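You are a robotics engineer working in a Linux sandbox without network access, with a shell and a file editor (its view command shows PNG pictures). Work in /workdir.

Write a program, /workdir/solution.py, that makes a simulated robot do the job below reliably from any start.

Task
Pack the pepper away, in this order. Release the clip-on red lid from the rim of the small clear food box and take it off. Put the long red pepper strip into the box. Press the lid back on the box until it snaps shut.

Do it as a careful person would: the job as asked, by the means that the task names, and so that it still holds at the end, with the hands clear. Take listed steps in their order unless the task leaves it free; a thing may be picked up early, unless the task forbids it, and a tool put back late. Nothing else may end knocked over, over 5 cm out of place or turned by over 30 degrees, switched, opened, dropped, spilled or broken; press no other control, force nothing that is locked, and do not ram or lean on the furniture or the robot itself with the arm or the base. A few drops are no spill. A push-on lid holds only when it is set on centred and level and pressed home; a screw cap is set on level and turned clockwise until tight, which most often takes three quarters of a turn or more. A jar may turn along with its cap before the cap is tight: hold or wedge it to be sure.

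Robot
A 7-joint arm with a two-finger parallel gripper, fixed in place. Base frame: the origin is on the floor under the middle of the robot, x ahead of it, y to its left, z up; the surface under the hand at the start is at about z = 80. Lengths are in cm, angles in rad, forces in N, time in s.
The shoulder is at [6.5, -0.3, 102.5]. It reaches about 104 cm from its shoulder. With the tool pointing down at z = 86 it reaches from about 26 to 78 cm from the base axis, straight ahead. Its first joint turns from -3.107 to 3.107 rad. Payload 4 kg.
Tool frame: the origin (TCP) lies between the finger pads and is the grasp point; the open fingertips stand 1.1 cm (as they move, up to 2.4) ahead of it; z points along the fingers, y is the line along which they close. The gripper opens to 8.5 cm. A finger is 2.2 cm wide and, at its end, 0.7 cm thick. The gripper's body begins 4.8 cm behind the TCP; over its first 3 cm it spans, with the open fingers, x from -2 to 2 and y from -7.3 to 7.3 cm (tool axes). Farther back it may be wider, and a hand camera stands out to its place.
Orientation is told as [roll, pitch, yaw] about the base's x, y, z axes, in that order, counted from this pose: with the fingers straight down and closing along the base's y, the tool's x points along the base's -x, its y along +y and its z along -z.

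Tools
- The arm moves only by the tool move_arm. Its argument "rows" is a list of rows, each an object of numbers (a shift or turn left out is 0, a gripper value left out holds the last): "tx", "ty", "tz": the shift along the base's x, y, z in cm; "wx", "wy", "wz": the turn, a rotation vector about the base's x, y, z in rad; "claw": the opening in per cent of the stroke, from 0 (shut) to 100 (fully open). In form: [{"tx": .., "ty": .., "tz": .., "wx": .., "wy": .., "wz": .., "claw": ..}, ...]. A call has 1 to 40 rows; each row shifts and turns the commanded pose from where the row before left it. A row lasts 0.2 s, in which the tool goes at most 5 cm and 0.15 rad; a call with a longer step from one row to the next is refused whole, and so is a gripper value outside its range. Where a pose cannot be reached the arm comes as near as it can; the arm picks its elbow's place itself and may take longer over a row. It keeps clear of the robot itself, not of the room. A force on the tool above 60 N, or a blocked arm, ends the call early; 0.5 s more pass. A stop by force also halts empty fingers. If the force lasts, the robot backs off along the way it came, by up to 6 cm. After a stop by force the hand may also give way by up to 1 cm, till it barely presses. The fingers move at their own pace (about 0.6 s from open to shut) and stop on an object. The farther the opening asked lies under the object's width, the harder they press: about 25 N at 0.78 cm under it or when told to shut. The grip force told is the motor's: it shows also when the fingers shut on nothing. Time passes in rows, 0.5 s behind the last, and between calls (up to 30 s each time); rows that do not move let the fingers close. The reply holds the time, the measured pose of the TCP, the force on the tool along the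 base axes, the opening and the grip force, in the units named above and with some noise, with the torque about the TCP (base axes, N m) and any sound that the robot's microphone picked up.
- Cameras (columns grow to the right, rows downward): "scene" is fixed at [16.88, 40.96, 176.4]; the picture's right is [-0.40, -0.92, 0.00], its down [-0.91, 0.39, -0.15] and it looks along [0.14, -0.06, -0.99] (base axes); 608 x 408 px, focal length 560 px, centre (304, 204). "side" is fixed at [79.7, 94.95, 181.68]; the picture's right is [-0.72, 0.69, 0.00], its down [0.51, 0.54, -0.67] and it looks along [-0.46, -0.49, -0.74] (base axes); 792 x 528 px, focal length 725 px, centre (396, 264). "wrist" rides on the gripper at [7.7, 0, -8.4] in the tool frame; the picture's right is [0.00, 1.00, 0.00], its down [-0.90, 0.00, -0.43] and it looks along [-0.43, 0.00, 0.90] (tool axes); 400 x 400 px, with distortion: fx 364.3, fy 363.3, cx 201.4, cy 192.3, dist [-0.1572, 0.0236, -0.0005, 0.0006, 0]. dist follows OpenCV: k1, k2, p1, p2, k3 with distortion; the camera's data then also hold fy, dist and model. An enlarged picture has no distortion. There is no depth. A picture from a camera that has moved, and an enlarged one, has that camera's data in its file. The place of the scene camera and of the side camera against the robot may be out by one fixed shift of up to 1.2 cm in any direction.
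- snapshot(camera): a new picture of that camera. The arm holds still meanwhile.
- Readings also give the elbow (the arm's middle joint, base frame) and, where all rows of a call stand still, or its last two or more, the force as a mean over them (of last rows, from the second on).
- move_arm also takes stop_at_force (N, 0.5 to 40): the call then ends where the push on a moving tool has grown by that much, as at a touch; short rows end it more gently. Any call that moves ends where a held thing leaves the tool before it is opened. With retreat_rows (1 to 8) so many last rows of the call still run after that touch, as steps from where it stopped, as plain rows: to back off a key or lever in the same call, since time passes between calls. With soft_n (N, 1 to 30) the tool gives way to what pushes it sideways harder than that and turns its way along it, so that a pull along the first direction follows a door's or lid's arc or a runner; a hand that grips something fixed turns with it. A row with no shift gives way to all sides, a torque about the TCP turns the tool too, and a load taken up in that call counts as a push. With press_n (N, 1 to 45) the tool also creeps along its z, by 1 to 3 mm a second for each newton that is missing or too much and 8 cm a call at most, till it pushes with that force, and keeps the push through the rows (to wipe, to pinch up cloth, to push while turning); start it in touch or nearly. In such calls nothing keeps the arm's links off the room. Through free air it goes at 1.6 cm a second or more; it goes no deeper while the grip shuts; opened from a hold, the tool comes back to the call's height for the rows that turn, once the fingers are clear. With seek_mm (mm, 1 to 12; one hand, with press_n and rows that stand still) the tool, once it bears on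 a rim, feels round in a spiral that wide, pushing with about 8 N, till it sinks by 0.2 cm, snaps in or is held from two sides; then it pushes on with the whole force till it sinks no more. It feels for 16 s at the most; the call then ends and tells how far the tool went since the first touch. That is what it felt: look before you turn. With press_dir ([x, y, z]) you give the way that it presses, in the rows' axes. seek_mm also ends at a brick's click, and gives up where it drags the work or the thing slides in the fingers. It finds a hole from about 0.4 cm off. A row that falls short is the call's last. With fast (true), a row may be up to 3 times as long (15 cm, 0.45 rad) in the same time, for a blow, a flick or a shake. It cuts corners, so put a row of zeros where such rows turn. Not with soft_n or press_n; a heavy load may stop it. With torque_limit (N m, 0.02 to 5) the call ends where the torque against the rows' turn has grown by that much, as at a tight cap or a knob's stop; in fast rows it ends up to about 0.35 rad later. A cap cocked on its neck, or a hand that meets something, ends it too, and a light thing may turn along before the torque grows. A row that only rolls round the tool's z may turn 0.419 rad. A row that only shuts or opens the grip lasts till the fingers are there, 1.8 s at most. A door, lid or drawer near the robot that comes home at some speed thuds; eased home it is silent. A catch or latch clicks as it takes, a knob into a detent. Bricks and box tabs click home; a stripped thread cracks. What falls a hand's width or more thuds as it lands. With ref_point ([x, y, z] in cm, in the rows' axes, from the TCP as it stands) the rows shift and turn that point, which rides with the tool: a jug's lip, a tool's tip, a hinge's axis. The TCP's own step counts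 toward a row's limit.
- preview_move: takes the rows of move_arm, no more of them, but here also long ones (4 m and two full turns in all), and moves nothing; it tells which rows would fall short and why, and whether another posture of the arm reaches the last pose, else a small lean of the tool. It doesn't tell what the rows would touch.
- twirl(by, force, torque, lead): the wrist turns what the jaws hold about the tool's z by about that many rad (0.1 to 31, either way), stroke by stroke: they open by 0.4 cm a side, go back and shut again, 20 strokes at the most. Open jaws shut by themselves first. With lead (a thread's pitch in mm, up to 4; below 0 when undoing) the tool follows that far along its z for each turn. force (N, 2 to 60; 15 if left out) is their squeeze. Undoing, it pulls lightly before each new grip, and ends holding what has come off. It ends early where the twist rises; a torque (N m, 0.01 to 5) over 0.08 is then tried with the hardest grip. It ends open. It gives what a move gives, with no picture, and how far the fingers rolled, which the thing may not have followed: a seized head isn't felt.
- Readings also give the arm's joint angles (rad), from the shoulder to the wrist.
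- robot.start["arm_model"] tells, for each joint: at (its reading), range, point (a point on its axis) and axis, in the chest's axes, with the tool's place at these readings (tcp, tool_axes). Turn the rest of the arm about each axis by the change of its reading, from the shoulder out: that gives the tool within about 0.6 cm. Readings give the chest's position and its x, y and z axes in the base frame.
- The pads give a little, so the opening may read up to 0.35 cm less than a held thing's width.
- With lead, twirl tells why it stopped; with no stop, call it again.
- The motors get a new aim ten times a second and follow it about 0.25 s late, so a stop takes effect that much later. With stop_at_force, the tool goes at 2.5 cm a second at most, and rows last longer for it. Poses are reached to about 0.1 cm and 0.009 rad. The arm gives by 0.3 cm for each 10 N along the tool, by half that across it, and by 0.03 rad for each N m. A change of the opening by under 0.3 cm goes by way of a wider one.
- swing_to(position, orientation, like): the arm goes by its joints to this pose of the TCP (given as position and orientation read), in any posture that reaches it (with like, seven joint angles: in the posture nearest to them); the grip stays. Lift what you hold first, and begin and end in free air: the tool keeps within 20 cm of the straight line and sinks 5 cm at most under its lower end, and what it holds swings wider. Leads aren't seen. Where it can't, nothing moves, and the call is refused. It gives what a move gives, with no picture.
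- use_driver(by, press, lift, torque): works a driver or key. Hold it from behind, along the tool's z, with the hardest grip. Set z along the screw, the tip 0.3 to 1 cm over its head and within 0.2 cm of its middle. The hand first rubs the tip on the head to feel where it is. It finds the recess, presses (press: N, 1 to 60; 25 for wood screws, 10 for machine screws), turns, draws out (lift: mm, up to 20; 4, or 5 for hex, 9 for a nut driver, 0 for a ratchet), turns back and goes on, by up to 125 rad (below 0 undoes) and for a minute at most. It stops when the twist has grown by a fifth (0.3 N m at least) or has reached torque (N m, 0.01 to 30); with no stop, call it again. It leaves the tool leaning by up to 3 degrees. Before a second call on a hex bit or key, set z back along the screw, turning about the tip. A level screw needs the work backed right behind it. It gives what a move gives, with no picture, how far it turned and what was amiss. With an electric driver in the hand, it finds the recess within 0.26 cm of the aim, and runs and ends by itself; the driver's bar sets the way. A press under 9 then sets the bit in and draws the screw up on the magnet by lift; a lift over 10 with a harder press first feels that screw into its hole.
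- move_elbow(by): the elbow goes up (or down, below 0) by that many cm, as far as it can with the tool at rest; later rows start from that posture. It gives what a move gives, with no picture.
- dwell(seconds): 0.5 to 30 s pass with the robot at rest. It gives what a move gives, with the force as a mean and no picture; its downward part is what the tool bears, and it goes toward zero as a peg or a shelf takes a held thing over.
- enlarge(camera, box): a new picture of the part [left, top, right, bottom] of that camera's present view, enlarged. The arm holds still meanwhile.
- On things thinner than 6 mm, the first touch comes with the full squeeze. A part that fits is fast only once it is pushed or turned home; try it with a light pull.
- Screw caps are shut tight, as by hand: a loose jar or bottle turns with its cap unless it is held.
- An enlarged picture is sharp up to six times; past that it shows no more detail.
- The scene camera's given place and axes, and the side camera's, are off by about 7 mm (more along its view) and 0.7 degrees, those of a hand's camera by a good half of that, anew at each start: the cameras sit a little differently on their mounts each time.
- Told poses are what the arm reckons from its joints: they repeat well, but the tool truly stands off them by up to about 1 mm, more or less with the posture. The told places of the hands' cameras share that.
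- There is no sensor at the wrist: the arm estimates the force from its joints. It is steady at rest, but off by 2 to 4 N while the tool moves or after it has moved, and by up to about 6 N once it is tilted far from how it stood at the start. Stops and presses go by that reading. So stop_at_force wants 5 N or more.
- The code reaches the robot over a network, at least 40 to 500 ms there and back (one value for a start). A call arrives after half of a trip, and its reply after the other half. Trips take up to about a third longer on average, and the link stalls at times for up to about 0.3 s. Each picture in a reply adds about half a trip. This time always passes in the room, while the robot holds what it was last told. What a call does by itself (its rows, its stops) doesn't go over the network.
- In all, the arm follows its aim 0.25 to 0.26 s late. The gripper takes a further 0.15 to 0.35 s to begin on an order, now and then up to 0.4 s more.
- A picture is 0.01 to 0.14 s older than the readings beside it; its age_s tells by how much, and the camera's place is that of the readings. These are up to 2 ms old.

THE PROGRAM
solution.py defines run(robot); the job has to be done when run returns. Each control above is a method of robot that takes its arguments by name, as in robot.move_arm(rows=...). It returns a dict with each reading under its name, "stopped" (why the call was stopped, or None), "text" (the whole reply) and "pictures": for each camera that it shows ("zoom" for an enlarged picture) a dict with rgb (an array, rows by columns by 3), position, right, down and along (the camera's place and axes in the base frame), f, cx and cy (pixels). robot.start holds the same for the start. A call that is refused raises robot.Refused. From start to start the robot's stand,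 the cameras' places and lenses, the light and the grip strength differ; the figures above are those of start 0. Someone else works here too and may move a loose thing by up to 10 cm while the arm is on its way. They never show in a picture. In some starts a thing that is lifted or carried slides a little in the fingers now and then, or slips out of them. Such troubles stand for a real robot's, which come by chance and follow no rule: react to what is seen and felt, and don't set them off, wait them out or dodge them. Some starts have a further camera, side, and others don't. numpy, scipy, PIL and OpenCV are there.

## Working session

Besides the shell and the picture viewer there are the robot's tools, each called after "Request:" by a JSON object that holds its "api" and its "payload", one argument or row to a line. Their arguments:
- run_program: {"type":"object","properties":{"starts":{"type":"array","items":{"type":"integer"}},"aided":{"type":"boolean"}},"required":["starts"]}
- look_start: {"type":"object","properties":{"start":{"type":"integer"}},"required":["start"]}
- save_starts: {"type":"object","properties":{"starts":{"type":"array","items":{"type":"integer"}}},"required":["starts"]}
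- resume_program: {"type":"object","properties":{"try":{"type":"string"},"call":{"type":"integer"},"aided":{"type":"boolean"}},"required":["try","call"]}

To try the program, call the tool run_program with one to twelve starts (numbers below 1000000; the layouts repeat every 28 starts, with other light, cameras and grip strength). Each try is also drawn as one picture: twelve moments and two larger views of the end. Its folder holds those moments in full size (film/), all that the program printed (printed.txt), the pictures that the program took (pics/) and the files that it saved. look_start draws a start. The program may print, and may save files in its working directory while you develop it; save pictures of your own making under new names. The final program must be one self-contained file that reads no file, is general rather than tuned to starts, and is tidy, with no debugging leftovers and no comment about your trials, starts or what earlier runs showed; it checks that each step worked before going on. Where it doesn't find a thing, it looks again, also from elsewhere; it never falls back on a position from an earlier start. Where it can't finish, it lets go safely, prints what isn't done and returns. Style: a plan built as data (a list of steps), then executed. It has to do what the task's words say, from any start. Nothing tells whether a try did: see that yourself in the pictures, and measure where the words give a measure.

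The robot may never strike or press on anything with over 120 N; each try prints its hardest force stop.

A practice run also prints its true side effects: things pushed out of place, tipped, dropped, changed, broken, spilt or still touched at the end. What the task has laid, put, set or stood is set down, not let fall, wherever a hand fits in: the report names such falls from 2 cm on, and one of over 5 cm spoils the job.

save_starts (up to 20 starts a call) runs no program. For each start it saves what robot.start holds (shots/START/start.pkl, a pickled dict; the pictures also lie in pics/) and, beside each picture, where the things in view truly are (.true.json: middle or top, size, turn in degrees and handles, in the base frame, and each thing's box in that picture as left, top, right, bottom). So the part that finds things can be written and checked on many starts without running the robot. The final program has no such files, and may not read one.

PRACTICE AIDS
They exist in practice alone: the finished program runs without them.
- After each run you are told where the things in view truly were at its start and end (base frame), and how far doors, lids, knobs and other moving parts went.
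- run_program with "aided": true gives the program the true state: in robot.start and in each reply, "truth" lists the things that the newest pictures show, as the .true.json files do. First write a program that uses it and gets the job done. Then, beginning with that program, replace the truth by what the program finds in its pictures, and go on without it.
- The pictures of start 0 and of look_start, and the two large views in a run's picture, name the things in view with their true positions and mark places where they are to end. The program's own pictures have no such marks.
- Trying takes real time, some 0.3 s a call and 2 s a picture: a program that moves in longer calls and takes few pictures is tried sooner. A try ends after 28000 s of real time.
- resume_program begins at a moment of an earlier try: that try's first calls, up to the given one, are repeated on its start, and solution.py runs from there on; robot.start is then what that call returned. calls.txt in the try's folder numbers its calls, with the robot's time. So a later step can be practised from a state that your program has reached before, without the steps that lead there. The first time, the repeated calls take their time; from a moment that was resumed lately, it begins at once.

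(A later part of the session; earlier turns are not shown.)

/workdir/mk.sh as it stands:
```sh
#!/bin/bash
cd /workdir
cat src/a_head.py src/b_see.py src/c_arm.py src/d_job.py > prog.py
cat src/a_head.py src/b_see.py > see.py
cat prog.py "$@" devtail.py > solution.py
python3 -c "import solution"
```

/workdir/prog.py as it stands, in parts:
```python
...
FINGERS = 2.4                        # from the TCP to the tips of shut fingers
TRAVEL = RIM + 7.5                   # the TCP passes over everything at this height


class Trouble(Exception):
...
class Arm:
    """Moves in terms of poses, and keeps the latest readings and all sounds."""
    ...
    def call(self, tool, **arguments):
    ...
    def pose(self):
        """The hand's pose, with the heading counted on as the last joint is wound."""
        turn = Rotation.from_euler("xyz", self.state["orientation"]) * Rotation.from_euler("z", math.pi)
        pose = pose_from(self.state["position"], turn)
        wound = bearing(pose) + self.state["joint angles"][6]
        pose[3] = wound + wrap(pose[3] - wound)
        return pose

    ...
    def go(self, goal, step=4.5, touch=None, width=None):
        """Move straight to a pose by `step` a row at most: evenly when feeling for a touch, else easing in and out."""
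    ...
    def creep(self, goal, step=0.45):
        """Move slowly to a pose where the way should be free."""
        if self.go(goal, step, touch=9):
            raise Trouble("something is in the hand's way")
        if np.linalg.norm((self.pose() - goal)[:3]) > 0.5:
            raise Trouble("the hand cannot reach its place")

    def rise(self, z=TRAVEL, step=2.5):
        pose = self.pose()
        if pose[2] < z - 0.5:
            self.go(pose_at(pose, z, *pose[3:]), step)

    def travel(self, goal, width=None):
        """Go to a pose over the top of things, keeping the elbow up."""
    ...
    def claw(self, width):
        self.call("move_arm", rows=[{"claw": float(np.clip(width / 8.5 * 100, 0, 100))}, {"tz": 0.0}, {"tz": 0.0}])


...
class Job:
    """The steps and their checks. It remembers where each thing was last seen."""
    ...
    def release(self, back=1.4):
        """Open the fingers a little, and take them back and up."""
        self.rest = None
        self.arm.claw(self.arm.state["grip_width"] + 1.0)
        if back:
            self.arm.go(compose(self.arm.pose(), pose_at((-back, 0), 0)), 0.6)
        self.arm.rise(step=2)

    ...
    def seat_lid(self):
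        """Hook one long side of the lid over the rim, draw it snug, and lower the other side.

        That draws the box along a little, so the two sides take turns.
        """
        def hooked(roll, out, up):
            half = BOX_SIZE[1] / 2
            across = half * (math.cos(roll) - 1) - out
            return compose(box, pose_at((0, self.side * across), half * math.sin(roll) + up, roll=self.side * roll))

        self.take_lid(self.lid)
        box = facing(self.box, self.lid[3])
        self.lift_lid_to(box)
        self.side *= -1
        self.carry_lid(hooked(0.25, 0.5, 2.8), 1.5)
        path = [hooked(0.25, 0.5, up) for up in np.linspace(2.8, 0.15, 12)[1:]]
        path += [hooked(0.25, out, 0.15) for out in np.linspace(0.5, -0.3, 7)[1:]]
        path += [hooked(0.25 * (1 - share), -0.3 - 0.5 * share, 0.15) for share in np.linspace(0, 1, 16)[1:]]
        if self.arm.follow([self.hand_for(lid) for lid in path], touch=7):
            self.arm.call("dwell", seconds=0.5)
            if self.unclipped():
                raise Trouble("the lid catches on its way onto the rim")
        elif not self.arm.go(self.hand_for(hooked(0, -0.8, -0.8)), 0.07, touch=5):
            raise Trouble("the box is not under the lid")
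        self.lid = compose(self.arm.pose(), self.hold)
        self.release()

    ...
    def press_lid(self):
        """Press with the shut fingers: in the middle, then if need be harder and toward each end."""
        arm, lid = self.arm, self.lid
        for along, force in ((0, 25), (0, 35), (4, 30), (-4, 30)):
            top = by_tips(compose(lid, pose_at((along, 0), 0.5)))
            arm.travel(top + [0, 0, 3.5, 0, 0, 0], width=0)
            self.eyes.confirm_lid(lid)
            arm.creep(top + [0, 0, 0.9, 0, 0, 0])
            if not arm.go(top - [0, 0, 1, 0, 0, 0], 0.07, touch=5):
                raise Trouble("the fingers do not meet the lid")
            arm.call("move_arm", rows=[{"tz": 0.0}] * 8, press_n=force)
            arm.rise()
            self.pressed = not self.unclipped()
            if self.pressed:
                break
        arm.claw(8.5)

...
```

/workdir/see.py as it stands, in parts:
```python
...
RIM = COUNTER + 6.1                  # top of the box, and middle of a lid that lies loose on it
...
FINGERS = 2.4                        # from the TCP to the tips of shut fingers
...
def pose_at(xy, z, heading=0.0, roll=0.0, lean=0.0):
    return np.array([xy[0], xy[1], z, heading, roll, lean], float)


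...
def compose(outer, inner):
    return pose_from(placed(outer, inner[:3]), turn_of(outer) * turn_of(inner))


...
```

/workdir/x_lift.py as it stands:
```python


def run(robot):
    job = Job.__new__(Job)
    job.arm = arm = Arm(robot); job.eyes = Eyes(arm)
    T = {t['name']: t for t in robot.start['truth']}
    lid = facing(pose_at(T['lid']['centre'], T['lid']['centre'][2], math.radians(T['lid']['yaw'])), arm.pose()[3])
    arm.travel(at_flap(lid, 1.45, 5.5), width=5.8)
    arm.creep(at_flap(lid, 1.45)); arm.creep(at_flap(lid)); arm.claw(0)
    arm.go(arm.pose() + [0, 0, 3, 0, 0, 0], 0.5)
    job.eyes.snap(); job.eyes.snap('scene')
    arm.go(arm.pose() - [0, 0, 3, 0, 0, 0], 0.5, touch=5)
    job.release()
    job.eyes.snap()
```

Request:
{"api": "resume_program", "payload": {
  "try": "043_start211",
  "call": 103,
  "aided": true
}}

```text
start 211: the program ran to its end; ended at 191 s after 4 calls; force stops 0; side effects: none; picture: runs/054_start211/film.png
truly, at the start (base frame, cm): food box middle [44.0, 27.0, 83.0], turned -90.0 degrees; pepper strip middle [63.1, 1.0, 81.2], turned -90.0 degrees; lid middle [44.0, 27.0, 85.9], turned -90.0 degrees; minced chicken middle [63.4, 25.2, 82.0]; mince cup middle [65.7, 23.4, 83.8], turned -72.0 degrees; chicken morsel middle [66.7, 28.2, 82.1]
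truly, at the end (base frame, cm): food box middle [43.5, 27.4, 83.0], turned -89.0 degrees; pepper strip middle [43.5, 27.4, 81.2], turned -88.0 degrees; lid middle [43.5, 27.4, 86.1], turned -89.0 degrees; minced chicken middle [63.4, 25.2, 82.0]; mince cup middle [65.7, 23.4, 83.8], turned -72.0 degrees; chicken morsel middle [66.7, 28.2, 82.1]; stove knob middle [70.3, 42.0, 84.0], turned to 0.0 degrees (shut 0.0, open 170.0); gas can lever middle [71.2, 48.7, 85.4], slid to 0.0 (shut 0.0, open 2.4); starch cup middle [78.8, 23.6, 83.8], turned -99.0 degrees; chopping board middle [68.0, -4.9, 80.2], turned -90.0 degrees; gas can cover middle [83.5, 41.0, 86.7], turned to -0.0 degrees (shut 0.0, open 108.0); ladle middle [80.2, 50.1, 97.1], turned -118.0 degrees; carrot piece middle [63.0, -11.0, 81.8], turned -90.0 degrees; butane can middle [83.9, 41.8, 84.4], turned -90.0 degrees
truly, parts that move: stove knob turns from 0 (shut) to 170 (open) degrees: 0 at the start, 0 to 0 on the way, 0 at the end; gas can lever slides from 0 (shut) to 24 (open) mm: 0 at the start, 0 to 0 on the way, 0 at the end; gas can cover turns from 0 (shut) to 108 (open) degrees: -0 at the start, -0 to -0 on the way, -0 at the end; kitchen timer dial turns from 0 (shut) to 355 (open) degrees: 0 at the start, 0 to 0 on the way, 0 at the end
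met True z 88.95 after touch []
after press []
```

```bash
cd /workdir; cp final_v1.py solution.py
```

```text
(no output)
```

```bash
cd /workdir; cat > x_c.py <<'E'


def run(robot):
    print("path:", [l for l in robot.start['text'].split('\n') if l.startswith(('heard', 'stopped', 'position', 'force'))])
    job = Job.__new__(Job)
    job.arm = arm = Arm(robot)
    met = arm.go(arm.pose() - [0, 0, 1.05, 0, 0, 0], 0.035, touch=5)
    print('met', met, 'z', arm.pose()[2], 'after seat touch', arm.sounds)
    lid = compose(arm.pose(), pose_at((9.15, 0), -0.55))
    job.release()
    top = pose_at(lid, RIM + 0.5 + FINGERS, lid[3])
    arm.claw(0)
    arm.travel(top + [0, 0, 3.5, 0, 0, 0], width=0)
    arm.creep(top + [0, 0, 0.5, 0, 0, 0])
    met = arm.go(top - [0, 0, 0.6, 0, 0, 0], 0.035, touch=5)
    print('met', met, 'z', arm.pose()[2], 'after touch', arm.sounds)
    arm.call("move_arm", rows=[{"tz": 0.0}] * 8, press_n=25)
    print('after press', arm.sounds)
    arm.rise()
E
./mk.sh x_c.py; for s in 205 206 211; do echo $s; tail -n 17 runs/043_start$s/calls.txt | head -3; done
```

```text
205
92 175.2 s snapshot
93 182.6 s move_arm
94 185.4 s move_arm
206
93 158.8 s snapshot
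94 165.9 s move_arm
95 168.6 s move_arm
211
93 160.2 s snapshot
94 167.2 s move_arm
95 169.6 s move_arm
```

Request:
{"api": "resume_program", "payload": {
  "try": "043_start205",
  "call": 93,
  "aided": true
}}

```text
start 205: the program ran to its end; ended at 212 s after 11 calls; force stops 0; side effects: none; picture: runs/055_start205/film.png
truly, at the start (base frame, cm): food box middle [22.6, 53.7, 83.0], turned -45.0 degrees; pepper strip middle [54.5, 48.9, 81.2], turned -45.0 degrees; lid middle [22.6, 53.7, 85.9], turned -45.0 degrees
truly, at the end (base frame, cm): food box middle [21.7, 53.6, 83.0], turned -46.0 degrees; pepper strip middle [21.9, 53.5, 81.2], turned -48.0 degrees; lid middle [21.7, 53.6, 85.9], turned -46.0 degrees; minced chicken middle [37.6, 66.2, 82.0]; mince cup middle [40.5, 66.6, 83.8], turned -27.0 degrees; chicken morsel middle [37.8, 70.7, 82.1]; utensil drawer middle [35.1, 44.5, 70.2], slid to 0.0 (shut 0.0, open 33.0); stove knob middle [30.6, 83.0, 84.0], turned to 0.0 degrees (shut 0.0, open 170.0); gas can lever middle [26.4, 88.3, 85.4], slid to 0.0 (shut 0.0, open 2.4); starch cup middle [49.6, 75.9, 83.8], turned -54.0 degrees; chopping board middle [62.1, 48.2, 80.2], turned -45.0 degrees; gas can cover middle [40.6, 91.6, 86.7], turned to -0.0 degrees (shut 0.0, open 108.0); carrot piece middle [62.9, 40.4, 81.8], turned -45.0 degrees; butane can middle [40.3, 92.4, 84.4], turned -45.0 degrees
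truly, parts that move: stove knob turns from 0 (shut) to 170 (open) degrees: 0 at the start, 0 to 0 on the way, 0 at the end; utensil drawer slides from 0 (shut) to 330 (open) mm: 0 at the start, 0 to 0 on the way, 0 at the end; gas can lever slides from 0 (shut) to 24 (open) mm: 0 at the start, 0 to 0 on the way, 0 at the end; gas can cover turns from 0 (shut) to 108 (open) degrees: -0 at the start, -0 to -0 on the way, -0 at the end; kitchen timer dial turns from 0 (shut) to 355 (open) degrees: 0 at the start, 0 to 0 on the way, 0 at the end; linen drawer slides from 0 (shut) to 330 (open) mm: 0 at the start, 0 to 0 on the way, 0 at the end
path: ['position: [28.12, 46.87, 86.9]', 'force: [1.9, -0.7, 0.2]']
met True z 86.59 after seat touch []
met True z 88.89 after touch []
after press ['snap']
```

Request:
{"api": "resume_program", "payload": {
  "try": "043_start206",
  "call": 94,
  "aided": true
}}

```text
start 206: the program ran to its end; ended at 193 s after 11 calls; force stops 0; side effects: none; picture: runs/056_start206/film.png
truly, at the start (base frame, cm): food box middle [15.5, 53.7, 83.0], turned -45.0 degrees; pepper strip middle [47.4, 48.8, 81.2], turned -45.0 degrees; kitchen timer dial middle [67.2, 21.2, 84.8], turned to 0.0 degrees (shut 0.0, open 355.0); kitchen timer middle [67.2, 21.2, 81.7], turned -35.0 degrees; carrot piece middle [55.8, 40.4, 81.8], turned -45.0 degrees
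truly, at the end (base frame, cm): food box middle [14.7, 53.4, 83.0], turned -45.0 degrees; pepper strip middle [14.9, 53.2, 81.2], turned -44.0 degrees; lid middle [14.7, 53.4, 85.9], turned -45.0 degrees; minced chicken middle [30.5, 66.2, 82.0]; mince cup middle [33.4, 66.6, 83.8], turned -27.0 degrees; chicken morsel middle [30.8, 70.7, 82.1]; stove knob middle [23.5, 83.0, 84.0], turned to 0.0 degrees (shut 0.0, open 170.0); gas can lever middle [19.4, 88.3, 85.4], slid to 0.0 (shut 0.0, open 2.4); starch cup middle [42.5, 75.9, 83.8], turned -54.0 degrees; chopping board middle [55.1, 48.2, 80.2], turned -45.0 degrees; gas can cover middle [33.5, 91.6, 86.7], turned to -0.0 degrees (shut 0.0, open 108.0); carrot piece middle [55.8, 40.4, 81.8], turned -45.0 degrees; butane can middle [33.2, 92.4, 84.4], turned -45.0 degrees
truly, parts that move: kitchen timer dial turns from 0 (shut) to 355 (open) degrees: 0 at the start, 0 to 0 on the way, 0 at the end; stove knob turns from 0 (shut) to 170 (open) degrees: 0 at the start, 0 to 0 on the way, 0 at the end; gas can lever slides from 0 (shut) to 24 (open) mm: 0 at the start, 0 to 0 on the way, 0 at the end; gas can cover turns from 0 (shut) to 108 (open) degrees: -0 at the start, -0 to -0 on the way, -0 at the end; linen drawer slides from 0 (shut) to 330 (open) mm: 0 at the start, 0 to 0 on the way, 0 at the end
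path: ['position: [21.3, 46.87, 86.9]', 'force: [0.1, -0.8, -1.0]']
met True z 86.55 after seat touch []
met True z 88.85 after touch []
after press ['snap']
```

Request:
{"api": "resume_program", "payload": {
  "try": "043_start211",
  "call": 94,
  "aided": true
}}

```text
start 211: the program ran to its end; ended at 193 s after 11 calls; force stops 0; side effects: none; picture: runs/057_start211/film.png
truly, at the start (base frame, cm): food box middle [44.0, 27.0, 83.0], turned -90.0 degrees; pepper strip middle [63.1, 1.0, 81.2], turned -90.0 degrees; lid middle [44.0, 27.0, 85.9], turned -90.0 degrees; minced chicken middle [63.4, 25.2, 82.0]; mince cup middle [65.7, 23.4, 83.8], turned -72.0 degrees; chicken morsel middle [66.7, 28.2, 82.1]
truly, at the end (base frame, cm): food box middle [43.5, 27.4, 83.0], turned -89.0 degrees; pepper strip middle [43.5, 27.4, 81.2], turned -88.0 degrees; lid middle [43.5, 27.4, 85.9], turned -89.0 degrees; minced chicken middle [63.4, 25.2, 82.0]; mince cup middle [65.7, 23.4, 83.8], turned -72.0 degrees; chicken morsel middle [66.7, 28.2, 82.1]; stove knob middle [70.3, 42.0, 84.0], turned to 0.0 degrees (shut 0.0, open 170.0); gas can lever middle [71.2, 48.7, 85.4], slid to 0.0 (shut 0.0, open 2.4); starch cup middle [78.8, 23.6, 83.8], turned -99.0 degrees; chopping board middle [68.0, -4.9, 80.2], turned -90.0 degrees; gas can cover middle [83.5, 41.0, 86.7], turned to -0.0 degrees (shut 0.0, open 108.0); ladle middle [80.2, 50.1, 97.1], turned -118.0 degrees; carrot piece middle [63.0, -11.0, 81.8], turned -90.0 degrees; butane can middle [83.9, 41.8, 84.4], turned -90.0 degrees
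truly, parts that move: stove knob turns from 0 (shut) to 170 (open) degrees: 0 at the start, 0 to 0 on the way, 0 at the end; gas can lever slides from 0 (shut) to 24 (open) mm: 0 at the start, 0 to 0 on the way, 0 at the end; gas can cover turns from 0 (shut) to 108 (open) degrees: -0 at the start, -0 to -0 on the way, -0 at the end; kitchen timer dial turns from 0 (shut) to 355 (open) degrees: 0 at the start, 0 to 0 on the way, 0 at the end
path: ['position: [43.61, 18.23, 86.91]', 'force: [-0.6, -0.3, 0.2]']
met True z 86.53 after seat touch []
met True z 88.95 after touch []
after press ['snap']
```

```bash
cd /workdir; cp final_v1.py solution.py
```

```text
(no output)
```

```bash
cd /workdir; python3 - <<'E'
def sub(f,a,b):
    s=open(f).read(); assert s.count(a)==1,(f,a,s.count(a)); open(f,'w').write(s.replace(a,b))
sub('src/d_job.py','hooked(0, -0.8, -0.8)), 0.07, touch=5)','hooked(0, -0.8, -0.9)), FEATHER, touch=5)')
sub('src/d_job.py','arm.creep(top + [0, 0, 0.9, 0, 0, 0])','arm.creep(top + [0, 0, 0.5, 0, 0, 0])')
sub('src/d_job.py','top - [0, 0, 1, 0, 0, 0], 0.07, touch=5','top - [0, 0, 1, 0, 0, 0], FEATHER, touch=5')
sub('src/a_head.py','''TRAVEL = RIM + 7.5                   # the TCP passes over everything at this height
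''','''TRAVEL = RIM + 7.5                   # the TCP passes over everything at this height
FEATHER = 0.035                      # a step per row so short that a touch does not snap the lid
''')
E
./mk.sh; cp prog.py solution.py; diff final_v1.py solution.py; python3 -c "import solution; print('ok')"
```

```text
29a30
> FEATHER = 0.035                      # a step per row so short that a touch does not snap the lid
878c879
<         elif not self.arm.go(self.hand_for(hooked(0, -0.8, -0.8)), 0.07, touch=5):
---
>         elif not self.arm.go(self.hand_for(hooked(0, -0.8, -0.9)), FEATHER, touch=5):
893,894c894,895
<             arm.creep(top + [0, 0, 0.9, 0, 0, 0])
<             if not arm.go(top - [0, 0, 1, 0, 0, 0], 0.07, touch=5):
---
>             arm.creep(top + [0, 0, 0.5, 0, 0, 0])
>             if not arm.go(top - [0, 0, 1, 0, 0, 0], FEATHER, touch=5):
ok
```

Request:
{"api": "run_program", "payload": {
  "starts": [312,313,314,315,316,317,318,319,320,321,322,323],
  "aided": false
}}

```text
start 312: the program ran to its end; ended at 213 s after 107 calls; force stops 0; side effects: none; picture: runs/058_start312/film.png
truly, at the start (base frame, cm): food box middle [19.1, 50.2, 83.0], turned -45.0 degrees; pepper strip middle [51.0, 45.3, 81.2], turned -45.0 degrees; lid middle [19.1, 50.2, 85.9], turned -45.0 degrees
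truly, at the end (base frame, cm): food box middle [18.5, 50.2, 83.0], turned -46.0 degrees; pepper strip middle [18.6, 50.0, 81.2], turned -44.0 degrees; lid middle [18.5, 50.2, 85.9], turned -46.0 degrees; minced chicken middle [34.1, 62.7, 82.0]; mince cup middle [37.0, 63.1, 83.8], turned -27.0 degrees; chicken morsel middle [34.3, 67.1, 82.1]; utensil drawer middle [31.6, 41.0, 70.2], slid to 0.0 (shut 0.0, open 33.0); stove knob middle [27.1, 79.4, 84.0], turned to 0.0 degrees (shut 0.0, open 170.0); starch cup middle [46.1, 72.4, 83.8], turned -54.0 degrees; gas can lever middle [22.9, 84.8, 85.4], slid to 0.0 (shut 0.0, open 2.4); chopping board middle [58.6, 44.6, 80.2], turned -45.0 degrees; carrot piece middle [59.4, 36.8, 81.8], turned -45.0 degrees
truly, parts that move: stove knob turns from 0 (shut) to 170 (open) degrees: 0 at the start, 0 to 0 on the way, 0 at the end; utensil drawer slides from 0 (shut) to 330 (open) mm: 0 at the start, 0 to 0 on the way, 0 at the end; gas can lever slides from 0 (shut) to 24 (open) mm: 0 at the start, 0 to 0 on the way, 0 at the end; cutlery drawer slides from 0 (shut) to 330 (open) mm: 0 at the start, 0 to 0 on the way, 0 at the end; gas can cover turns from 0 (shut) to 108 (open) degrees: -0 at the start, -0 to -0 on the way, -0 at the end

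start 313: the program ran to its end; ended at 197 s after 108 calls; force stops 0; side effects: none; picture: runs/058_start313/film.png
truly, at the start (base frame, cm): food box middle [22.6, 53.7, 83.0], turned -45.0 degrees; pepper strip middle [54.5, 48.8, 81.2], turned -45.0 degrees; lid middle [22.6, 53.7, 85.9], turned -45.0 degrees
truly, at the end (base frame, cm): food box middle [21.5, 53.5, 83.0], turned -46.0 degrees; pepper strip middle [21.5, 53.4, 81.2], turned -48.0 degrees; lid middle [21.5, 53.5, 85.9], turned -46.0 degrees; minced chicken middle [37.6, 66.2, 82.0]; mince cup middle [40.5, 66.6, 83.8], turned -27.0 degrees; chicken morsel middle [37.9, 70.6, 82.1]; utensil drawer middle [35.2, 44.5, 70.2], slid to 0.0 (shut 0.0, open 33.0); stove knob middle [30.6, 83.0, 84.0], turned to 0.0 degrees (shut 0.0, open 170.0); starch cup middle [49.6, 75.9, 83.8], turned -54.0 degrees; gas can lever middle [26.5, 88.3, 85.4], slid to 0.0 (shut 0.0, open 2.4); chopping board middle [62.2, 48.2, 80.2], turned -45.0 degrees; carrot piece middle [62.9, 40.3, 81.8], turned -45.0 degrees
truly, parts that move: stove knob turns from 0 (shut) to 170 (open) degrees: 0 at the start, 0 to 0 on the way, 0 at the end; gas can lever slides from 0 (shut) to 24 (open) mm: 0 at the start, 0 to 0 on the way, 0 at the end; utensil drawer slides from 0 (shut) to 330 (open) mm: 0 at the start, 0 to 0 on the way, 0 at the end; gas can cover turns from 0 (shut) to 108 (open) degrees: -0 at the start, -0 to -0 on the way, -0 at the end; kitchen timer dial turns from 0 (shut) to 355 (open) degrees: 0 at the start, 0 to 0 on the way, 0 at the end; linen drawer slides from 0 (shut) to 330 (open) mm: 0 at the start, 0 to 0 on the way, 0 at the end

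start 314: the program ran to its end; ended at 237 s after 106 calls; force stops 0; side effects: none; picture: runs/058_start314/film.png
truly, at the start (base frame, cm): food box middle [15.5, 53.7, 83.0], turned -45.0 degrees; pepper strip middle [47.4, 48.8, 81.2], turned -45.0 degrees; lid middle [15.5, 53.7, 85.9], turned -45.0 degrees
truly, at the end (base frame, cm): food box middle [15.0, 53.6, 83.0], turned -45.0 degrees; pepper strip middle [15.3, 53.6, 81.2], turned -47.0 degrees; lid middle [15.0, 53.6, 85.9], turned -45.0 degrees; minced chicken middle [30.5, 66.2, 82.0]; mince cup middle [33.4, 66.6, 83.8], turned -27.0 degrees; chicken morsel middle [30.8, 70.7, 82.1]; utensil drawer middle [28.1, 44.5, 70.2], slid to 0.0 (shut 0.0, open 33.0); stove knob middle [23.5, 83.0, 84.0], turned to 0.0 degrees (shut 0.0, open 170.0); starch cup middle [42.5, 75.9, 83.8], turned -54.0 degrees; gas can lever middle [19.4, 88.3, 85.4], slid to 0.0 (shut 0.0, open 2.4); chopping board middle [55.1, 48.2, 80.2], turned -45.0 degrees; carrot piece middle [55.8, 40.4, 81.8], turned -45.0 degrees
truly, parts that move: stove knob turns from 0 (shut) to 170 (open) degrees: 0 at the start, 0 to 0 on the way, 0 at the end; utensil drawer slides from 0 (shut) to 330 (open) mm: 0 at the start, 0 to 0 on the way, 0 at the end; gas can lever slides from 0 (shut) to 24 (open) mm: 0 at the start, 0 to 0 on the way, 0 at the end; gas can cover turns from 0 (shut) to 108 (open) degrees: -0 at the start, -0 to -0 on the way, -0 at the end; cutlery drawer slides from 0 (shut) to 330 (open) mm: 0 at the start, 0 to 0 on the way, 0 at the end; kitchen timer dial turns from 0 (shut) to 355 (open) degrees: 0 at the start, 0 to 0 on the way, 0 at the end

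start 315: the program ran to its end; ended at 285 s after 131 calls; force stops 0; side effects: none; picture: runs/058_start315/film.png
truly, at the start (base frame, cm): food box middle [44.0, 27.0, 83.0], turned -90.0 degrees; pepper strip middle [63.1, 1.0, 81.2], turned -90.0 degrees; carrot piece middle [63.0, -11.0, 81.8], turned -90.0 degrees; kitchen timer dial middle [57.5, -32.5, 84.8], turned to 0.0 degrees (shut 0.0, open 355.0); chopping board middle [68.0, -4.9, 80.2], turned -90.0 degrees; kitchen timer middle [57.5, -32.5, 81.7], turned -80.0 degrees; lid middle [44.0, 27.0, 85.9], turned -90.0 degrees; utensil drawer middle [46.3, 11.6, 70.2], slid to 0.0 (shut 0.0, open 33.0)
truly, at the end (base frame, cm): food box middle [43.3, 27.5, 83.0], turned -90.0 degrees; pepper strip middle [43.3, 27.3, 81.2], turned -90.0 degrees; lid middle [43.3, 27.5, 85.9], turned -90.0 degrees; minced chicken middle [63.4, 25.2, 82.0]; mince cup middle [65.7, 23.4, 83.8], turned -72.0 degrees; chicken morsel middle [66.7, 28.2, 82.1]; utensil drawer middle [46.3, 11.6, 70.2], slid to 0.0 (shut 0.0, open 33.0); stove knob middle [70.3, 42.0, 84.0], turned to 0.0 degrees (shut 0.0, open 170.0); starch cup middle [78.8, 23.6, 83.8], turned -99.0 degrees; gas can lever middle [71.2, 48.7, 85.4], slid to 0.0 (shut 0.0, open 2.4); chopping board middle [68.0, -4.9, 80.2], turned -90.0 degrees; carrot piece middle [63.0, -11.0, 81.8], turned -90.0 degrees
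truly, parts that move: kitchen timer dial turns from 0 (shut) to 355 (open) degrees: 0 at the start, 0 to 0 on the way, 0 at the end; utensil drawer slides from 0 (shut) to 330 (open) mm: 0 at the start, 0 to 0 on the way, 0 at the end; stove knob turns from 0 (shut) to 170 (open) degrees: 0 at the start, 0 to 0 on the way, 0 at the end; gas can lever slides from 0 (shut) to 24 (open) mm: 0 at the start, 0 to 0 on the way, 0 at the end; cutlery drawer slides from 0 (shut) to 330 (open) mm: 0 at the start, 0 to 0 on the way, 0 at the end; gas can cover turns from 0 (shut) to 108 (open) degrees: -0 at the start, -0 to -0 on the way, -0 at the end; linen drawer slides from 0 (shut) to 330 (open) mm: 0 at the start, 0 to 0 on the way, 0 at the end
Trying to set the lid on the box: stopped in row 6: the held thing left the tool; the commanded pose is now the measured one

start 316: the program ran to its end; ended at 192 s after 106 calls; force stops 0; side effects: none; picture: runs/058_start316/film.png
truly, at the start (base frame, cm): food box middle [19.1, 50.2, 83.0], turned -45.0 degrees; pepper strip middle [50.9, 45.3, 81.2], turned -45.0 degrees; lid middle [19.1, 50.2, 85.9], turned -45.0 degrees
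truly, at the end (base frame, cm): food box middle [18.4, 50.2, 83.0], turned -45.0 degrees; pepper strip middle [18.6, 49.8, 81.2], turned -45.0 degrees; lid middle [18.4, 50.2, 85.9], turned -45.0 degrees; minced chicken middle [34.1, 62.7, 82.0]; mince cup middle [36.9, 63.1, 83.8], turned -27.0 degrees; chicken morsel middle [34.3, 67.1, 82.1]; utensil drawer middle [31.6, 41.0, 70.2], slid to 0.0 (shut 0.0, open 33.0); stove knob middle [27.1, 79.4, 84.0], turned to 0.0 degrees (shut 0.0, open 170.0); starch cup middle [46.1, 72.4, 83.8], turned -54.0 degrees; gas can lever middle [22.9, 84.8, 85.4], slid to 0.0 (shut 0.0, open 2.4); chopping board middle [58.6, 44.7, 80.2], turned -45.0 degrees; carrot piece middle [59.4, 36.8, 81.8], turned -45.0 degrees
truly, parts that move: stove knob turns from 0 (shut) to 170 (open) degrees: 0 at the start, 0 to 0 on the way, 0 at the end; utensil drawer slides from 0 (shut) to 330 (open) mm: 0 at the start, 0 to 0 on the way, 0 at the end; gas can lever slides from 0 (shut) to 24 (open) mm: 0 at the start, 0 to 0 on the way, 0 at the end; gas can cover turns from 0 (shut) to 108 (open) degrees: -0 at the start, -0 to -0 on the way, -0 at the end; cutlery drawer slides from 0 (shut) to 330 (open) mm: 0 at the start, 0 to 0 on the way, 0 at the end

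start 317: the program ran to its end; ended at 220 s after 108 calls; force stops 0; side effects: none; picture: runs/058_start317/film.png
truly, at the start (base frame, cm): food box middle [22.6, 53.7, 83.0], turned -45.0 degrees; pepper strip middle [54.5, 48.9, 81.2], turned -45.0 degrees; lid middle [22.6, 53.7, 85.9], turned -45.0 degrees
truly, at the end (base frame, cm): food box middle [22.0, 53.6, 83.0], turned -46.0 degrees; pepper strip middle [22.1, 53.3, 81.2], turned -46.0 degrees; lid middle [22.0, 53.6, 85.9], turned -46.0 degrees; minced chicken middle [37.6, 66.2, 82.0]; mince cup middle [40.5, 66.6, 83.8], turned -27.0 degrees; chicken morsel middle [37.8, 70.7, 82.1]; utensil drawer middle [35.1, 44.5, 70.2], slid to 0.0 (shut 0.0, open 33.0); stove knob middle [30.6, 83.0, 84.0], turned to 0.0 degrees (shut 0.0, open 170.0); starch cup middle [49.6, 75.9, 83.8], turned -54.0 degrees; gas can lever middle [26.4, 88.3, 85.4], slid to 0.0 (shut 0.0, open 2.4); chopping board middle [62.1, 48.2, 80.2], turned -45.0 degrees; carrot piece middle [62.9, 40.4, 81.8], turned -45.0 degrees
truly, parts that move: utensil drawer slides from 0 (shut) to 330 (open) mm: 0 at the start, 0 to 0 on the way, 0 at the end; stove knob turns from 0 (shut) to 170 (open) degrees: 0 at the start, 0 to 0 on the way, 0 at the end; gas can lever slides from 0 (shut) to 24 (open) mm: 0 at the start, 0 to 0 on the way, 0 at the end; gas can cover turns from 0 (shut) to 108 (open) degrees: -0 at the start, -0 to -0 on the way, -0 at the end; cutlery drawer slides from 0 (shut) to 330 (open) mm: 0 at the start, 0 to 0 on the way, 0 at the end; kitchen timer dial turns from 0 (shut) to 355 (open) degrees: 0 at the start, 0 to 0 on the way, 0 at the end

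start 318: the program ran to its end; ended at 209 s after 106 calls; force stops 0; side effects: none; picture: runs/058_start318/film.png
truly, at the start (base frame, cm): food box middle [15.5, 53.7, 83.0], turned -45.0 degrees; pepper strip middle [47.4, 48.8, 81.2], turned -45.0 degrees
truly, at the end (base frame, cm): food box middle [14.9, 53.5, 83.0], turned -44.0 degrees; pepper strip middle [15.1, 53.4, 81.2], turned -46.0 degrees; lid middle [14.9, 53.5, 85.9], turned -44.0 degrees; minced chicken middle [30.5, 66.2, 82.0]; mince cup middle [33.4, 66.6, 83.8], turned -27.0 degrees; chicken morsel middle [30.8, 70.7, 82.1]; utensil drawer middle [28.1, 44.5, 70.2], slid to 0.0 (shut 0.0, open 33.0); stove knob middle [23.5, 83.0, 84.0], turned to 0.0 degrees (shut 0.0, open 170.0); starch cup middle [42.5, 75.9, 83.8], turned -54.0 degrees; chopping board middle [55.1, 48.2, 80.2], turned -45.0 degrees; carrot piece middle [55.8, 40.4, 81.8], turned -45.0 degrees
truly, parts that move: stove knob turns from 0 (shut) to 170 (open) degrees: 0 at the start, 0 to 0 on the way, 0 at the end; utensil drawer slides from 0 (shut) to 330 (open) mm: 0 at the start, 0 to 0 on the way, 0 at the end; cutlery drawer slides from 0 (shut) to 330 (open) mm: 0 at the start, 0 to 0 on the way, 0 at the end; gas can cover turns from 0 (shut) to 108 (open) degrees: -0 at the start, -0 to -0 on the way, -0 at the end; kitchen timer dial turns from 0 (shut) to 355 (open) degrees: 0 at the start, 0 to 0 on the way, 0 at the end; linen drawer slides from 0 (shut) to 330 (open) mm: 0 at the start, 0 to 0 on the way, 0 at the end

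start 319: the program ran to its end; ended at 298 s after 142 calls; force stops 0; side effects: none; picture: runs/058_start319/film.png
truly, at the start (base frame, cm): food box middle [44.0, 27.0, 83.0], turned -90.0 degrees; pepper strip middle [63.1, 1.0, 81.2], turned -90.0 degrees; kitchen timer dial middle [57.5, -32.5, 84.8], turned to 0.0 degrees (shut 0.0, open 355.0)
truly, at the end (base frame, cm): food box middle [44.9, 27.5, 83.0], turned -89.0 degrees; pepper strip middle [45.0, 27.2, 81.2], turned -91.0 degrees; lid middle [44.9, 27.5, 86.1], turned -90.0 degrees; minced chicken middle [63.4, 25.2, 82.0]; mince cup middle [65.7, 23.4, 83.8], turned -72.0 degrees; chicken morsel middle [66.7, 28.2, 82.1]; utensil drawer middle [46.3, 11.6, 70.2], slid to 0.0 (shut 0.0, open 33.0); stove knob middle [70.3, 42.0, 84.0], turned to 0.0 degrees (shut 0.0, open 170.0); starch cup middle [78.8, 23.6, 83.8], turned -99.0 degrees; chopping board middle [68.0, -4.9, 80.2], turned -90.0 degrees; carrot piece middle [63.0, -11.0, 81.8], turned -90.0 degrees; gas can cover middle [83.4, 41.0, 86.7], turned to -0.0 degrees (shut 0.0, open 108.0); ladle middle [80.2, 50.1, 97.1], turned -118.0 degrees
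truly, parts that move: kitchen timer dial turns from 0 (shut) to 355 (open) degrees: 0 at the start, 0 to 0 on the way, 0 at the end; utensil drawer slides from 0 (shut) to 330 (open) mm: 0 at the start, 0 to 0 on the way, 0 at the end; stove knob turns from 0 (shut) to 170 (open) degrees: 0 at the start, 0 to 0 on the way, 0 at the end; gas can cover turns from 0 (shut) to 108 (open) degrees: -0 at the start, -0 to -0 on the way, -0 at the end; linen drawer slides from 0 (shut) to 330 (open) mm: 0 at the start, 0 to 0 on the way, 0 at the end
Trying to set the lid on the box: the lid catches on its way onto the rim

start 320: the program ran to its end; ended at 194 s after 109 calls; force stops 0; side effects: none; picture: runs/058_start320/film.png
truly, at the start (base frame, cm): food box middle [19.1, 50.2, 83.0], turned -45.0 degrees; pepper strip middle [50.9, 45.3, 81.2], turned -45.0 degrees; carrot piece middle [59.4, 36.8, 81.8], turned -45.0 degrees; kitchen timer dial middle [70.7, 17.7, 84.8], turned to 0.0 degrees (shut 0.0, open 355.0); chopping board middle [58.6, 44.7, 80.2], turned -45.0 degrees; kitchen timer middle [70.7, 17.7, 81.7], turned -35.0 degrees; salt shaker middle [82.4, 33.6, 84.4], turned -45.0 degrees; lid middle [19.1, 50.2, 85.9], turned -45.0 degrees; utensil drawer middle [31.6, 41.0, 70.2], slid to 0.0 (shut 0.0, open 33.0); linen drawer middle [64.1, 8.5, 70.2], slid to 0.0 (shut 0.0, open 33.0)
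truly, at the end (base frame, cm): food box middle [18.4, 50.2, 83.0], turned -45.0 degrees; pepper strip middle [18.6, 50.0, 81.2], turned -44.0 degrees; lid middle [18.4, 50.2, 85.9], turned -45.0 degrees; minced chicken middle [34.1, 62.7, 82.0]; mince cup middle [36.9, 63.1, 83.8], turned -27.0 degrees; chicken morsel middle [34.3, 67.1, 82.1]; utensil drawer middle [31.6, 41.0, 70.2], slid to 0.0 (shut 0.0, open 33.0); stove knob middle [27.1, 79.4, 84.0], turned to 0.0 degrees (shut 0.0, open 170.0); starch cup middle [46.1, 72.4, 83.8], turned -54.0 degrees; gas can lever middle [22.9, 84.8, 85.4], slid to 0.0 (shut 0.0, open 2.4); chopping board middle [58.6, 44.7, 80.2], turned -45.0 degrees; carrot piece middle [59.4, 36.8, 81.8], turned -45.0 degrees
truly, parts that move: kitchen timer dial turns from 0 (shut) to 355 (open) degrees: 0 at the start, 0 to 0 on the way, 0 at the end; utensil drawer slides from 0 (shut) to 330 (open) mm: 0 at the start, 0 to 0 on the way, 0 at the end; linen drawer slides from 0 (shut) to 330 (open) mm: 0 at the start, 0 to 0 on the way, 0 at the end; stove knob turns from 0 (shut) to 170 (open) degrees: 0 at the start, 0 to 0 on the way, 0 at the end; gas can lever slides from 0 (shut) to 24 (open) mm: 0 at the start, 0 to 0 on the way, 0 at the end; cutlery drawer slides from 0 (shut) to 330 (open) mm: 0 at the start, 0 to 0 on the way, 0 at the end; gas can cover turns from 0 (shut) to 108 (open) degrees: -0 at the start, -0 to -0 on the way, -0 at the end

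start 321: the program ran to its end; ended at 198 s after 107 calls; force stops 0; side effects: none; picture: runs/058_start321/film.png
truly, at the start (base frame, cm): food box middle [22.6, 53.7, 83.0], turned -45.0 degrees; pepper strip middle [54.5, 48.9, 81.2], turned -45.0 degrees; lid middle [22.6, 53.7, 85.9], turned -45.0 degrees
truly, at the end (base frame, cm): food box middle [22.1, 53.7, 83.0], turned -45.0 degrees; pepper strip middle [22.2, 53.7, 81.2], turned -45.0 degrees; lid middle [22.1, 53.7, 85.9], turned -45.0 degrees; minced chicken middle [37.6, 66.2, 82.0]; mince cup middle [40.5, 66.6, 83.8], turned -27.0 degrees; chicken morsel middle [37.8, 70.7, 82.1]; utensil drawer middle [35.1, 44.5, 70.2], slid to 0.0 (shut 0.0, open 33.0); stove knob middle [30.6, 83.0, 84.0], turned to 0.0 degrees (shut 0.0, open 170.0); starch cup middle [49.6, 75.9, 83.8], turned -54.0 degrees; gas can lever middle [26.4, 88.3, 85.4], slid to 0.0 (shut 0.0, open 2.4); chopping board middle [62.1, 48.2, 80.2], turned -45.0 degrees; carrot piece middle [62.9, 40.4, 81.8], turned -45.0 degrees
truly, parts that move: stove knob turns from 0 (shut) to 170 (open) degrees: 0 at the start, 0 to 0 on the way, 0 at the end; utensil drawer slides from 0 (shut) to 330 (open) mm: 0 at the start, 0 to 0 on the way, 0 at the end; gas can lever slides from 0 (shut) to 24 (open) mm: 0 at the start, 0 to 0 on the way, 0 at the end; gas can cover turns from 0 (shut) to 108 (open) degrees: -0 at the start, -0 to -0 on the way, -0 at the end; cutlery drawer slides from 0 (shut) to 330 (open) mm: 0 at the start, 0 to 0 on the way, 0 at the end

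start 322: the program ran to its end; ended at 227 s after 106 calls; force stops 0; side effects: none; picture: runs/058_start322/film.png
truly, at the start (base frame, cm): food box middle [15.5, 53.7, 83.0], turned -45.0 degrees; pepper strip middle [47.4, 48.8, 81.2], turned -45.0 degrees; lid middle [15.5, 53.7, 85.9], turned -45.0 degrees
truly, at the end (base frame, cm): food box middle [14.7, 53.6, 83.0], turned -45.0 degrees; pepper strip middle [14.7, 53.4, 81.2], turned -46.0 degrees; lid middle [14.7, 53.6, 85.9], turned -45.0 degrees; minced chicken middle [30.5, 66.2, 82.0]; mince cup middle [33.4, 66.6, 83.8], turned -27.0 degrees; chicken morsel middle [30.8, 70.7, 82.1]; stove knob middle [23.5, 83.0, 84.0], turned to 0.0 degrees (shut 0.0, open 170.0); starch cup middle [42.5, 75.9, 83.8], turned -54.0 degrees; gas can lever middle [19.4, 88.3, 85.4], slid to 0.0 (shut 0.0, open 2.4); chopping board middle [55.1, 48.2, 80.2], turned -45.0 degrees; carrot piece middle [55.8, 40.4, 81.8], turned -45.0 degrees
truly, parts that move: stove knob turns from 0 (shut) to 170 (open) degrees: 0 at the start, 0 to 0 on the way, 0 at the end; gas can lever slides from 0 (shut) to 24 (open) mm: 0 at the start, 0 to 0 on the way, 0 at the end; utensil drawer slides from 0 (shut) to 330 (open) mm: 0 at the start, 0 to 0 on the way, 0 at the end; cutlery drawer slides from 0 (shut) to 330 (open) mm: 0 at the start, 0 to 0 on the way, 0 at the end; gas can cover turns from 0 (shut) to 108 (open) degrees: -0 at the start, -0 to -0 on the way, -0 at the end; linen drawer slides from 0 (shut) to 330 (open) mm: 0 at the start, 0 to 0 on the way, 0 at the end

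start 323: the program ran to its end; ended at 216 s after 108 calls; force stops 0; side effects: none; picture: runs/058_start323/film.png
truly, at the start (base frame, cm): food box middle [44.0, 27.0, 83.0], turned -90.0 degrees; pepper strip middle [63.1, 1.0, 81.2], turned -90.0 degrees; lid middle [44.0, 27.0, 85.9], turned -90.0 degrees; minced chicken middle [63.4, 25.2, 82.0]; mince cup middle [65.7, 23.4, 83.8], turned -72.0 degrees; chicken morsel middle [66.7, 28.2, 82.1]; stove knob middle [70.3, 42.0, 84.0], turned to 0.0 degrees (shut 0.0, open 170.0); gas can lever middle [71.1, 48.7, 85.4], slid to 0.0 (shut 0.0, open 2.4); starch cup middle [78.8, 23.6, 83.8], turned -99.0 degrees; utensil drawer middle [46.3, 11.6, 70.2], slid to 0.0 (shut 0.0, open 33.0); ladle middle [80.2, 50.1, 97.1], turned -118.0 degrees; gas can cover middle [83.4, 41.0, 86.7], turned to -0.0 degrees (shut 0.0, open 108.0)
truly, at the end (base frame, cm): food box middle [43.4, 27.5, 83.0], turned -91.0 degrees; pepper strip middle [43.5, 27.2, 81.2], turned -90.0 degrees; lid middle [43.4, 27.5, 85.9], turned -90.0 degrees; minced chicken middle [63.4, 25.2, 82.0]; mince cup middle [65.7, 23.4, 83.8], turned -72.0 degrees; chicken morsel middle [66.7, 28.2, 82.1]; utensil drawer middle [46.3, 11.6, 70.2], slid to 0.0 (shut 0.0, open 33.0); stove knob middle [70.3, 42.0, 84.0], turned to 0.0 degrees (shut 0.0, open 170.0); starch cup middle [78.8, 23.6, 83.8], turned -99.0 degrees; gas can lever middle [71.1, 48.7, 85.4], slid to 0.0 (shut 0.0, open 2.4); chopping board middle [68.0, -4.9, 80.2], turned -90.0 degrees; carrot piece middle [63.0, -11.0, 81.8], turned -90.0 degrees
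truly, parts that move: stove knob turns from 0 (shut) to 170 (open) degrees: 0 at the start, 0 to 0 on the way, 0 at the end; gas can lever slides from 0 (shut) to 24 (open) mm: 0 at the start, 0 to 0 on the way, 0 at the end; utensil drawer slides from 0 (shut) to 330 (open) mm: 0 at the start, 0 to 0 on the way, 0 at the end; gas can cover turns from 0 (shut) to 108 (open) degrees: -0 at the start, -0 to -0 on the way, -0 at the end; kitchen timer dial turns from 0 (shut) to 355 (open) degrees: 0 at the start, 0 to 0 on the way, 0 at the end; linen drawer slides from 0 (shut) to 330 (open) mm: 0 at the start, 0 to 0 on the way, 0 at the end
```

```bash
cd /workdir; cp prog.py final_v2.py; cmp final_v2.py runs/058_start319/solution.py && echo same; tail -n 1 runs/058_start319/calls.txt; ./mk.sh x_lift.py
```

```text
same
142 297.3 s snapshot
```

Request:
{"api": "resume_program", "payload": {
  "try": "058_start319",
  "call": 142,
  "aided": true
}}

```text
start 319: the program ran to its end; ended at 320 s after 13 calls; force stops 0; side effects: none; picture: runs/059_start319/film.png
truly, at the start (base frame, cm): food box middle [44.0, 27.0, 83.0], turned -90.0 degrees; pepper strip middle [63.1, 1.0, 81.2], turned -90.0 degrees; kitchen timer dial middle [57.5, -32.5, 84.8], turned to 0.0 degrees (shut 0.0, open 355.0)
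truly, at the end (base frame, cm): food box middle [44.9, 27.4, 83.0], turned -90.0 degrees; pepper strip middle [45.0, 27.2, 81.2], turned -91.0 degrees; lid middle [44.9, 27.4, 86.1], turned -90.0 degrees; minced chicken middle [63.4, 25.2, 82.0]; utensil drawer middle [46.3, 11.6, 70.2], slid to 0.0 (shut 0.0, open 33.0); mince cup middle [65.7, 23.4, 83.8], turned -72.0 degrees; chicken morsel middle [66.7, 28.2, 82.1]; chopping board middle [68.0, -4.9, 80.2], turned -90.0 degrees; carrot piece middle [63.0, -11.0, 81.8], turned -90.0 degrees; starch cup middle [78.8, 23.6, 83.8], turned -99.0 degrees; stove knob middle [70.3, 42.0, 84.0], turned to 0.0 degrees (shut 0.0, open 170.0)
truly, parts that move: kitchen timer dial turns from 0 (shut) to 355 (open) degrees: 0 at the start, 0 to 0 on the way, 0 at the end; utensil drawer slides from 0 (shut) to 330 (open) mm: 0 at the start, 0 to 0 on the way, 0 at the end; stove knob turns from 0 (shut) to 170 (open) degrees: 0 at the start, 0 to 0 on the way, 0 at the end; gas can cover turns from 0 (shut) to 108 (open) degrees: -0 at the start, -0 to -0 on the way, -0 at the end; linen drawer slides from 0 (shut) to 330 (open) mm: 0 at the start, 0 to 0 on the way, 0 at the end
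```

```bash
cd /workdir; cp final_v2.py solution.py; d=$(ls -d runs/* | tail -1); echo $d; grep "#7 \|#8 \|#13 \|heard" $d/log.txt | cut -c1-200; cmp solution.py runs/058_start312/solution.py && echo "solution.py is the tested program"
```

```text
runs/059_start319
  #7 wrist food box [44.9, 27.4, 86.0] y-90.0 t0 | pepper strip [45.0, 27.2, 84.2] y-91.0 t14 | lid [44.9, 27.4, 89.1] y-90.0 t0
  #8 scene food box [44.9, 27.4, 86.0] y-90.0 t0 | pepper strip [45.0, 27.2, 84.2] y-91.0 t14 | lid [44.9, 27.4, 89.1] y-90.0 t0
  #13 wrist food box [44.9, 27.4, 83.0] y-90.0 t0 | pepper strip [45.0, 27.2, 81.2] y-91.0 t14 | lid [44.9, 27.4, 86.1] y-90.0 t0
solution.py is the tested program
```

View /workdir/runs/058_start319/film.png

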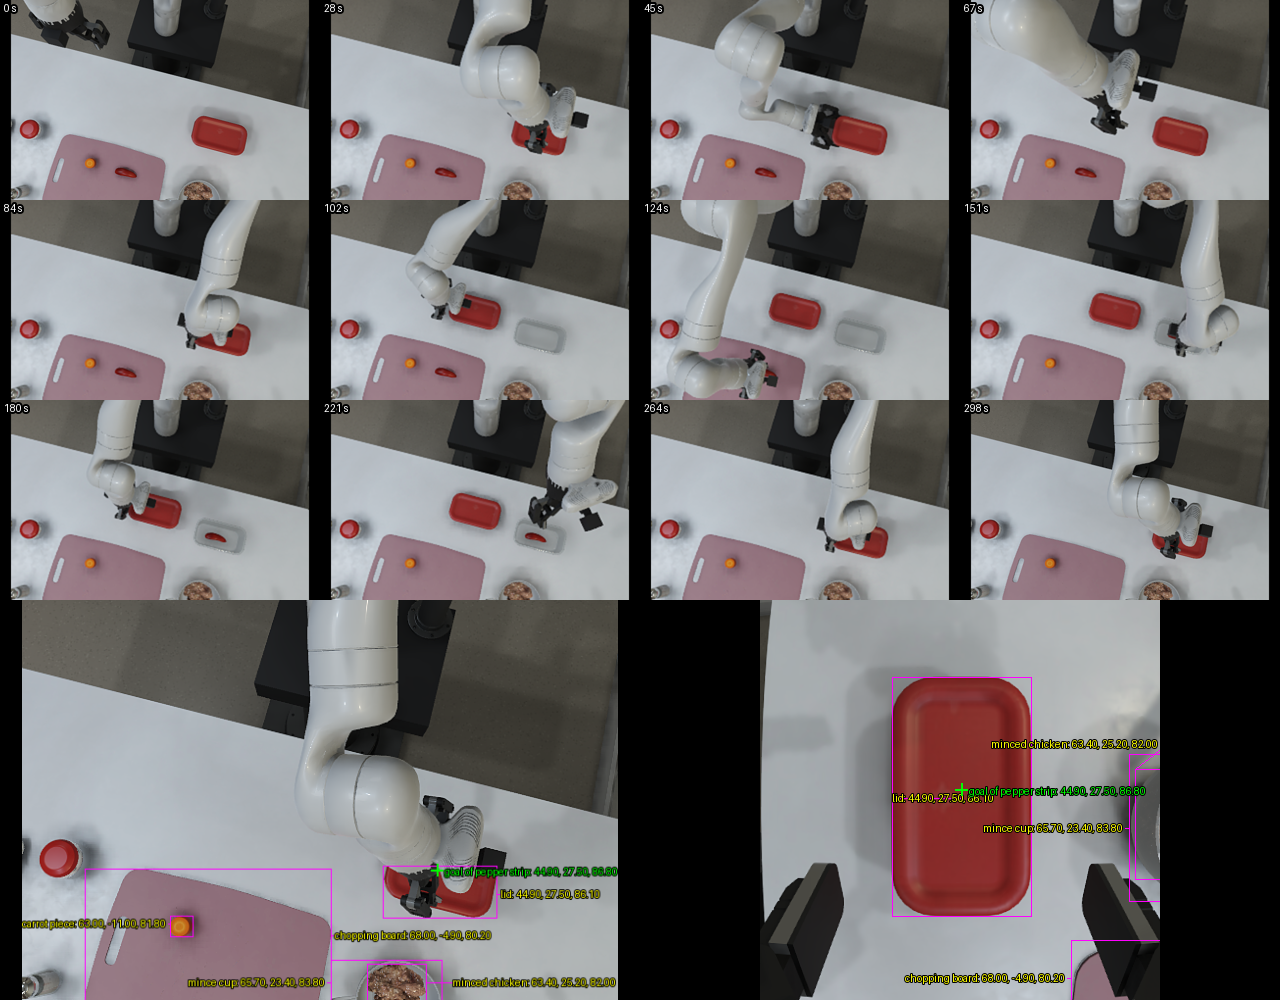

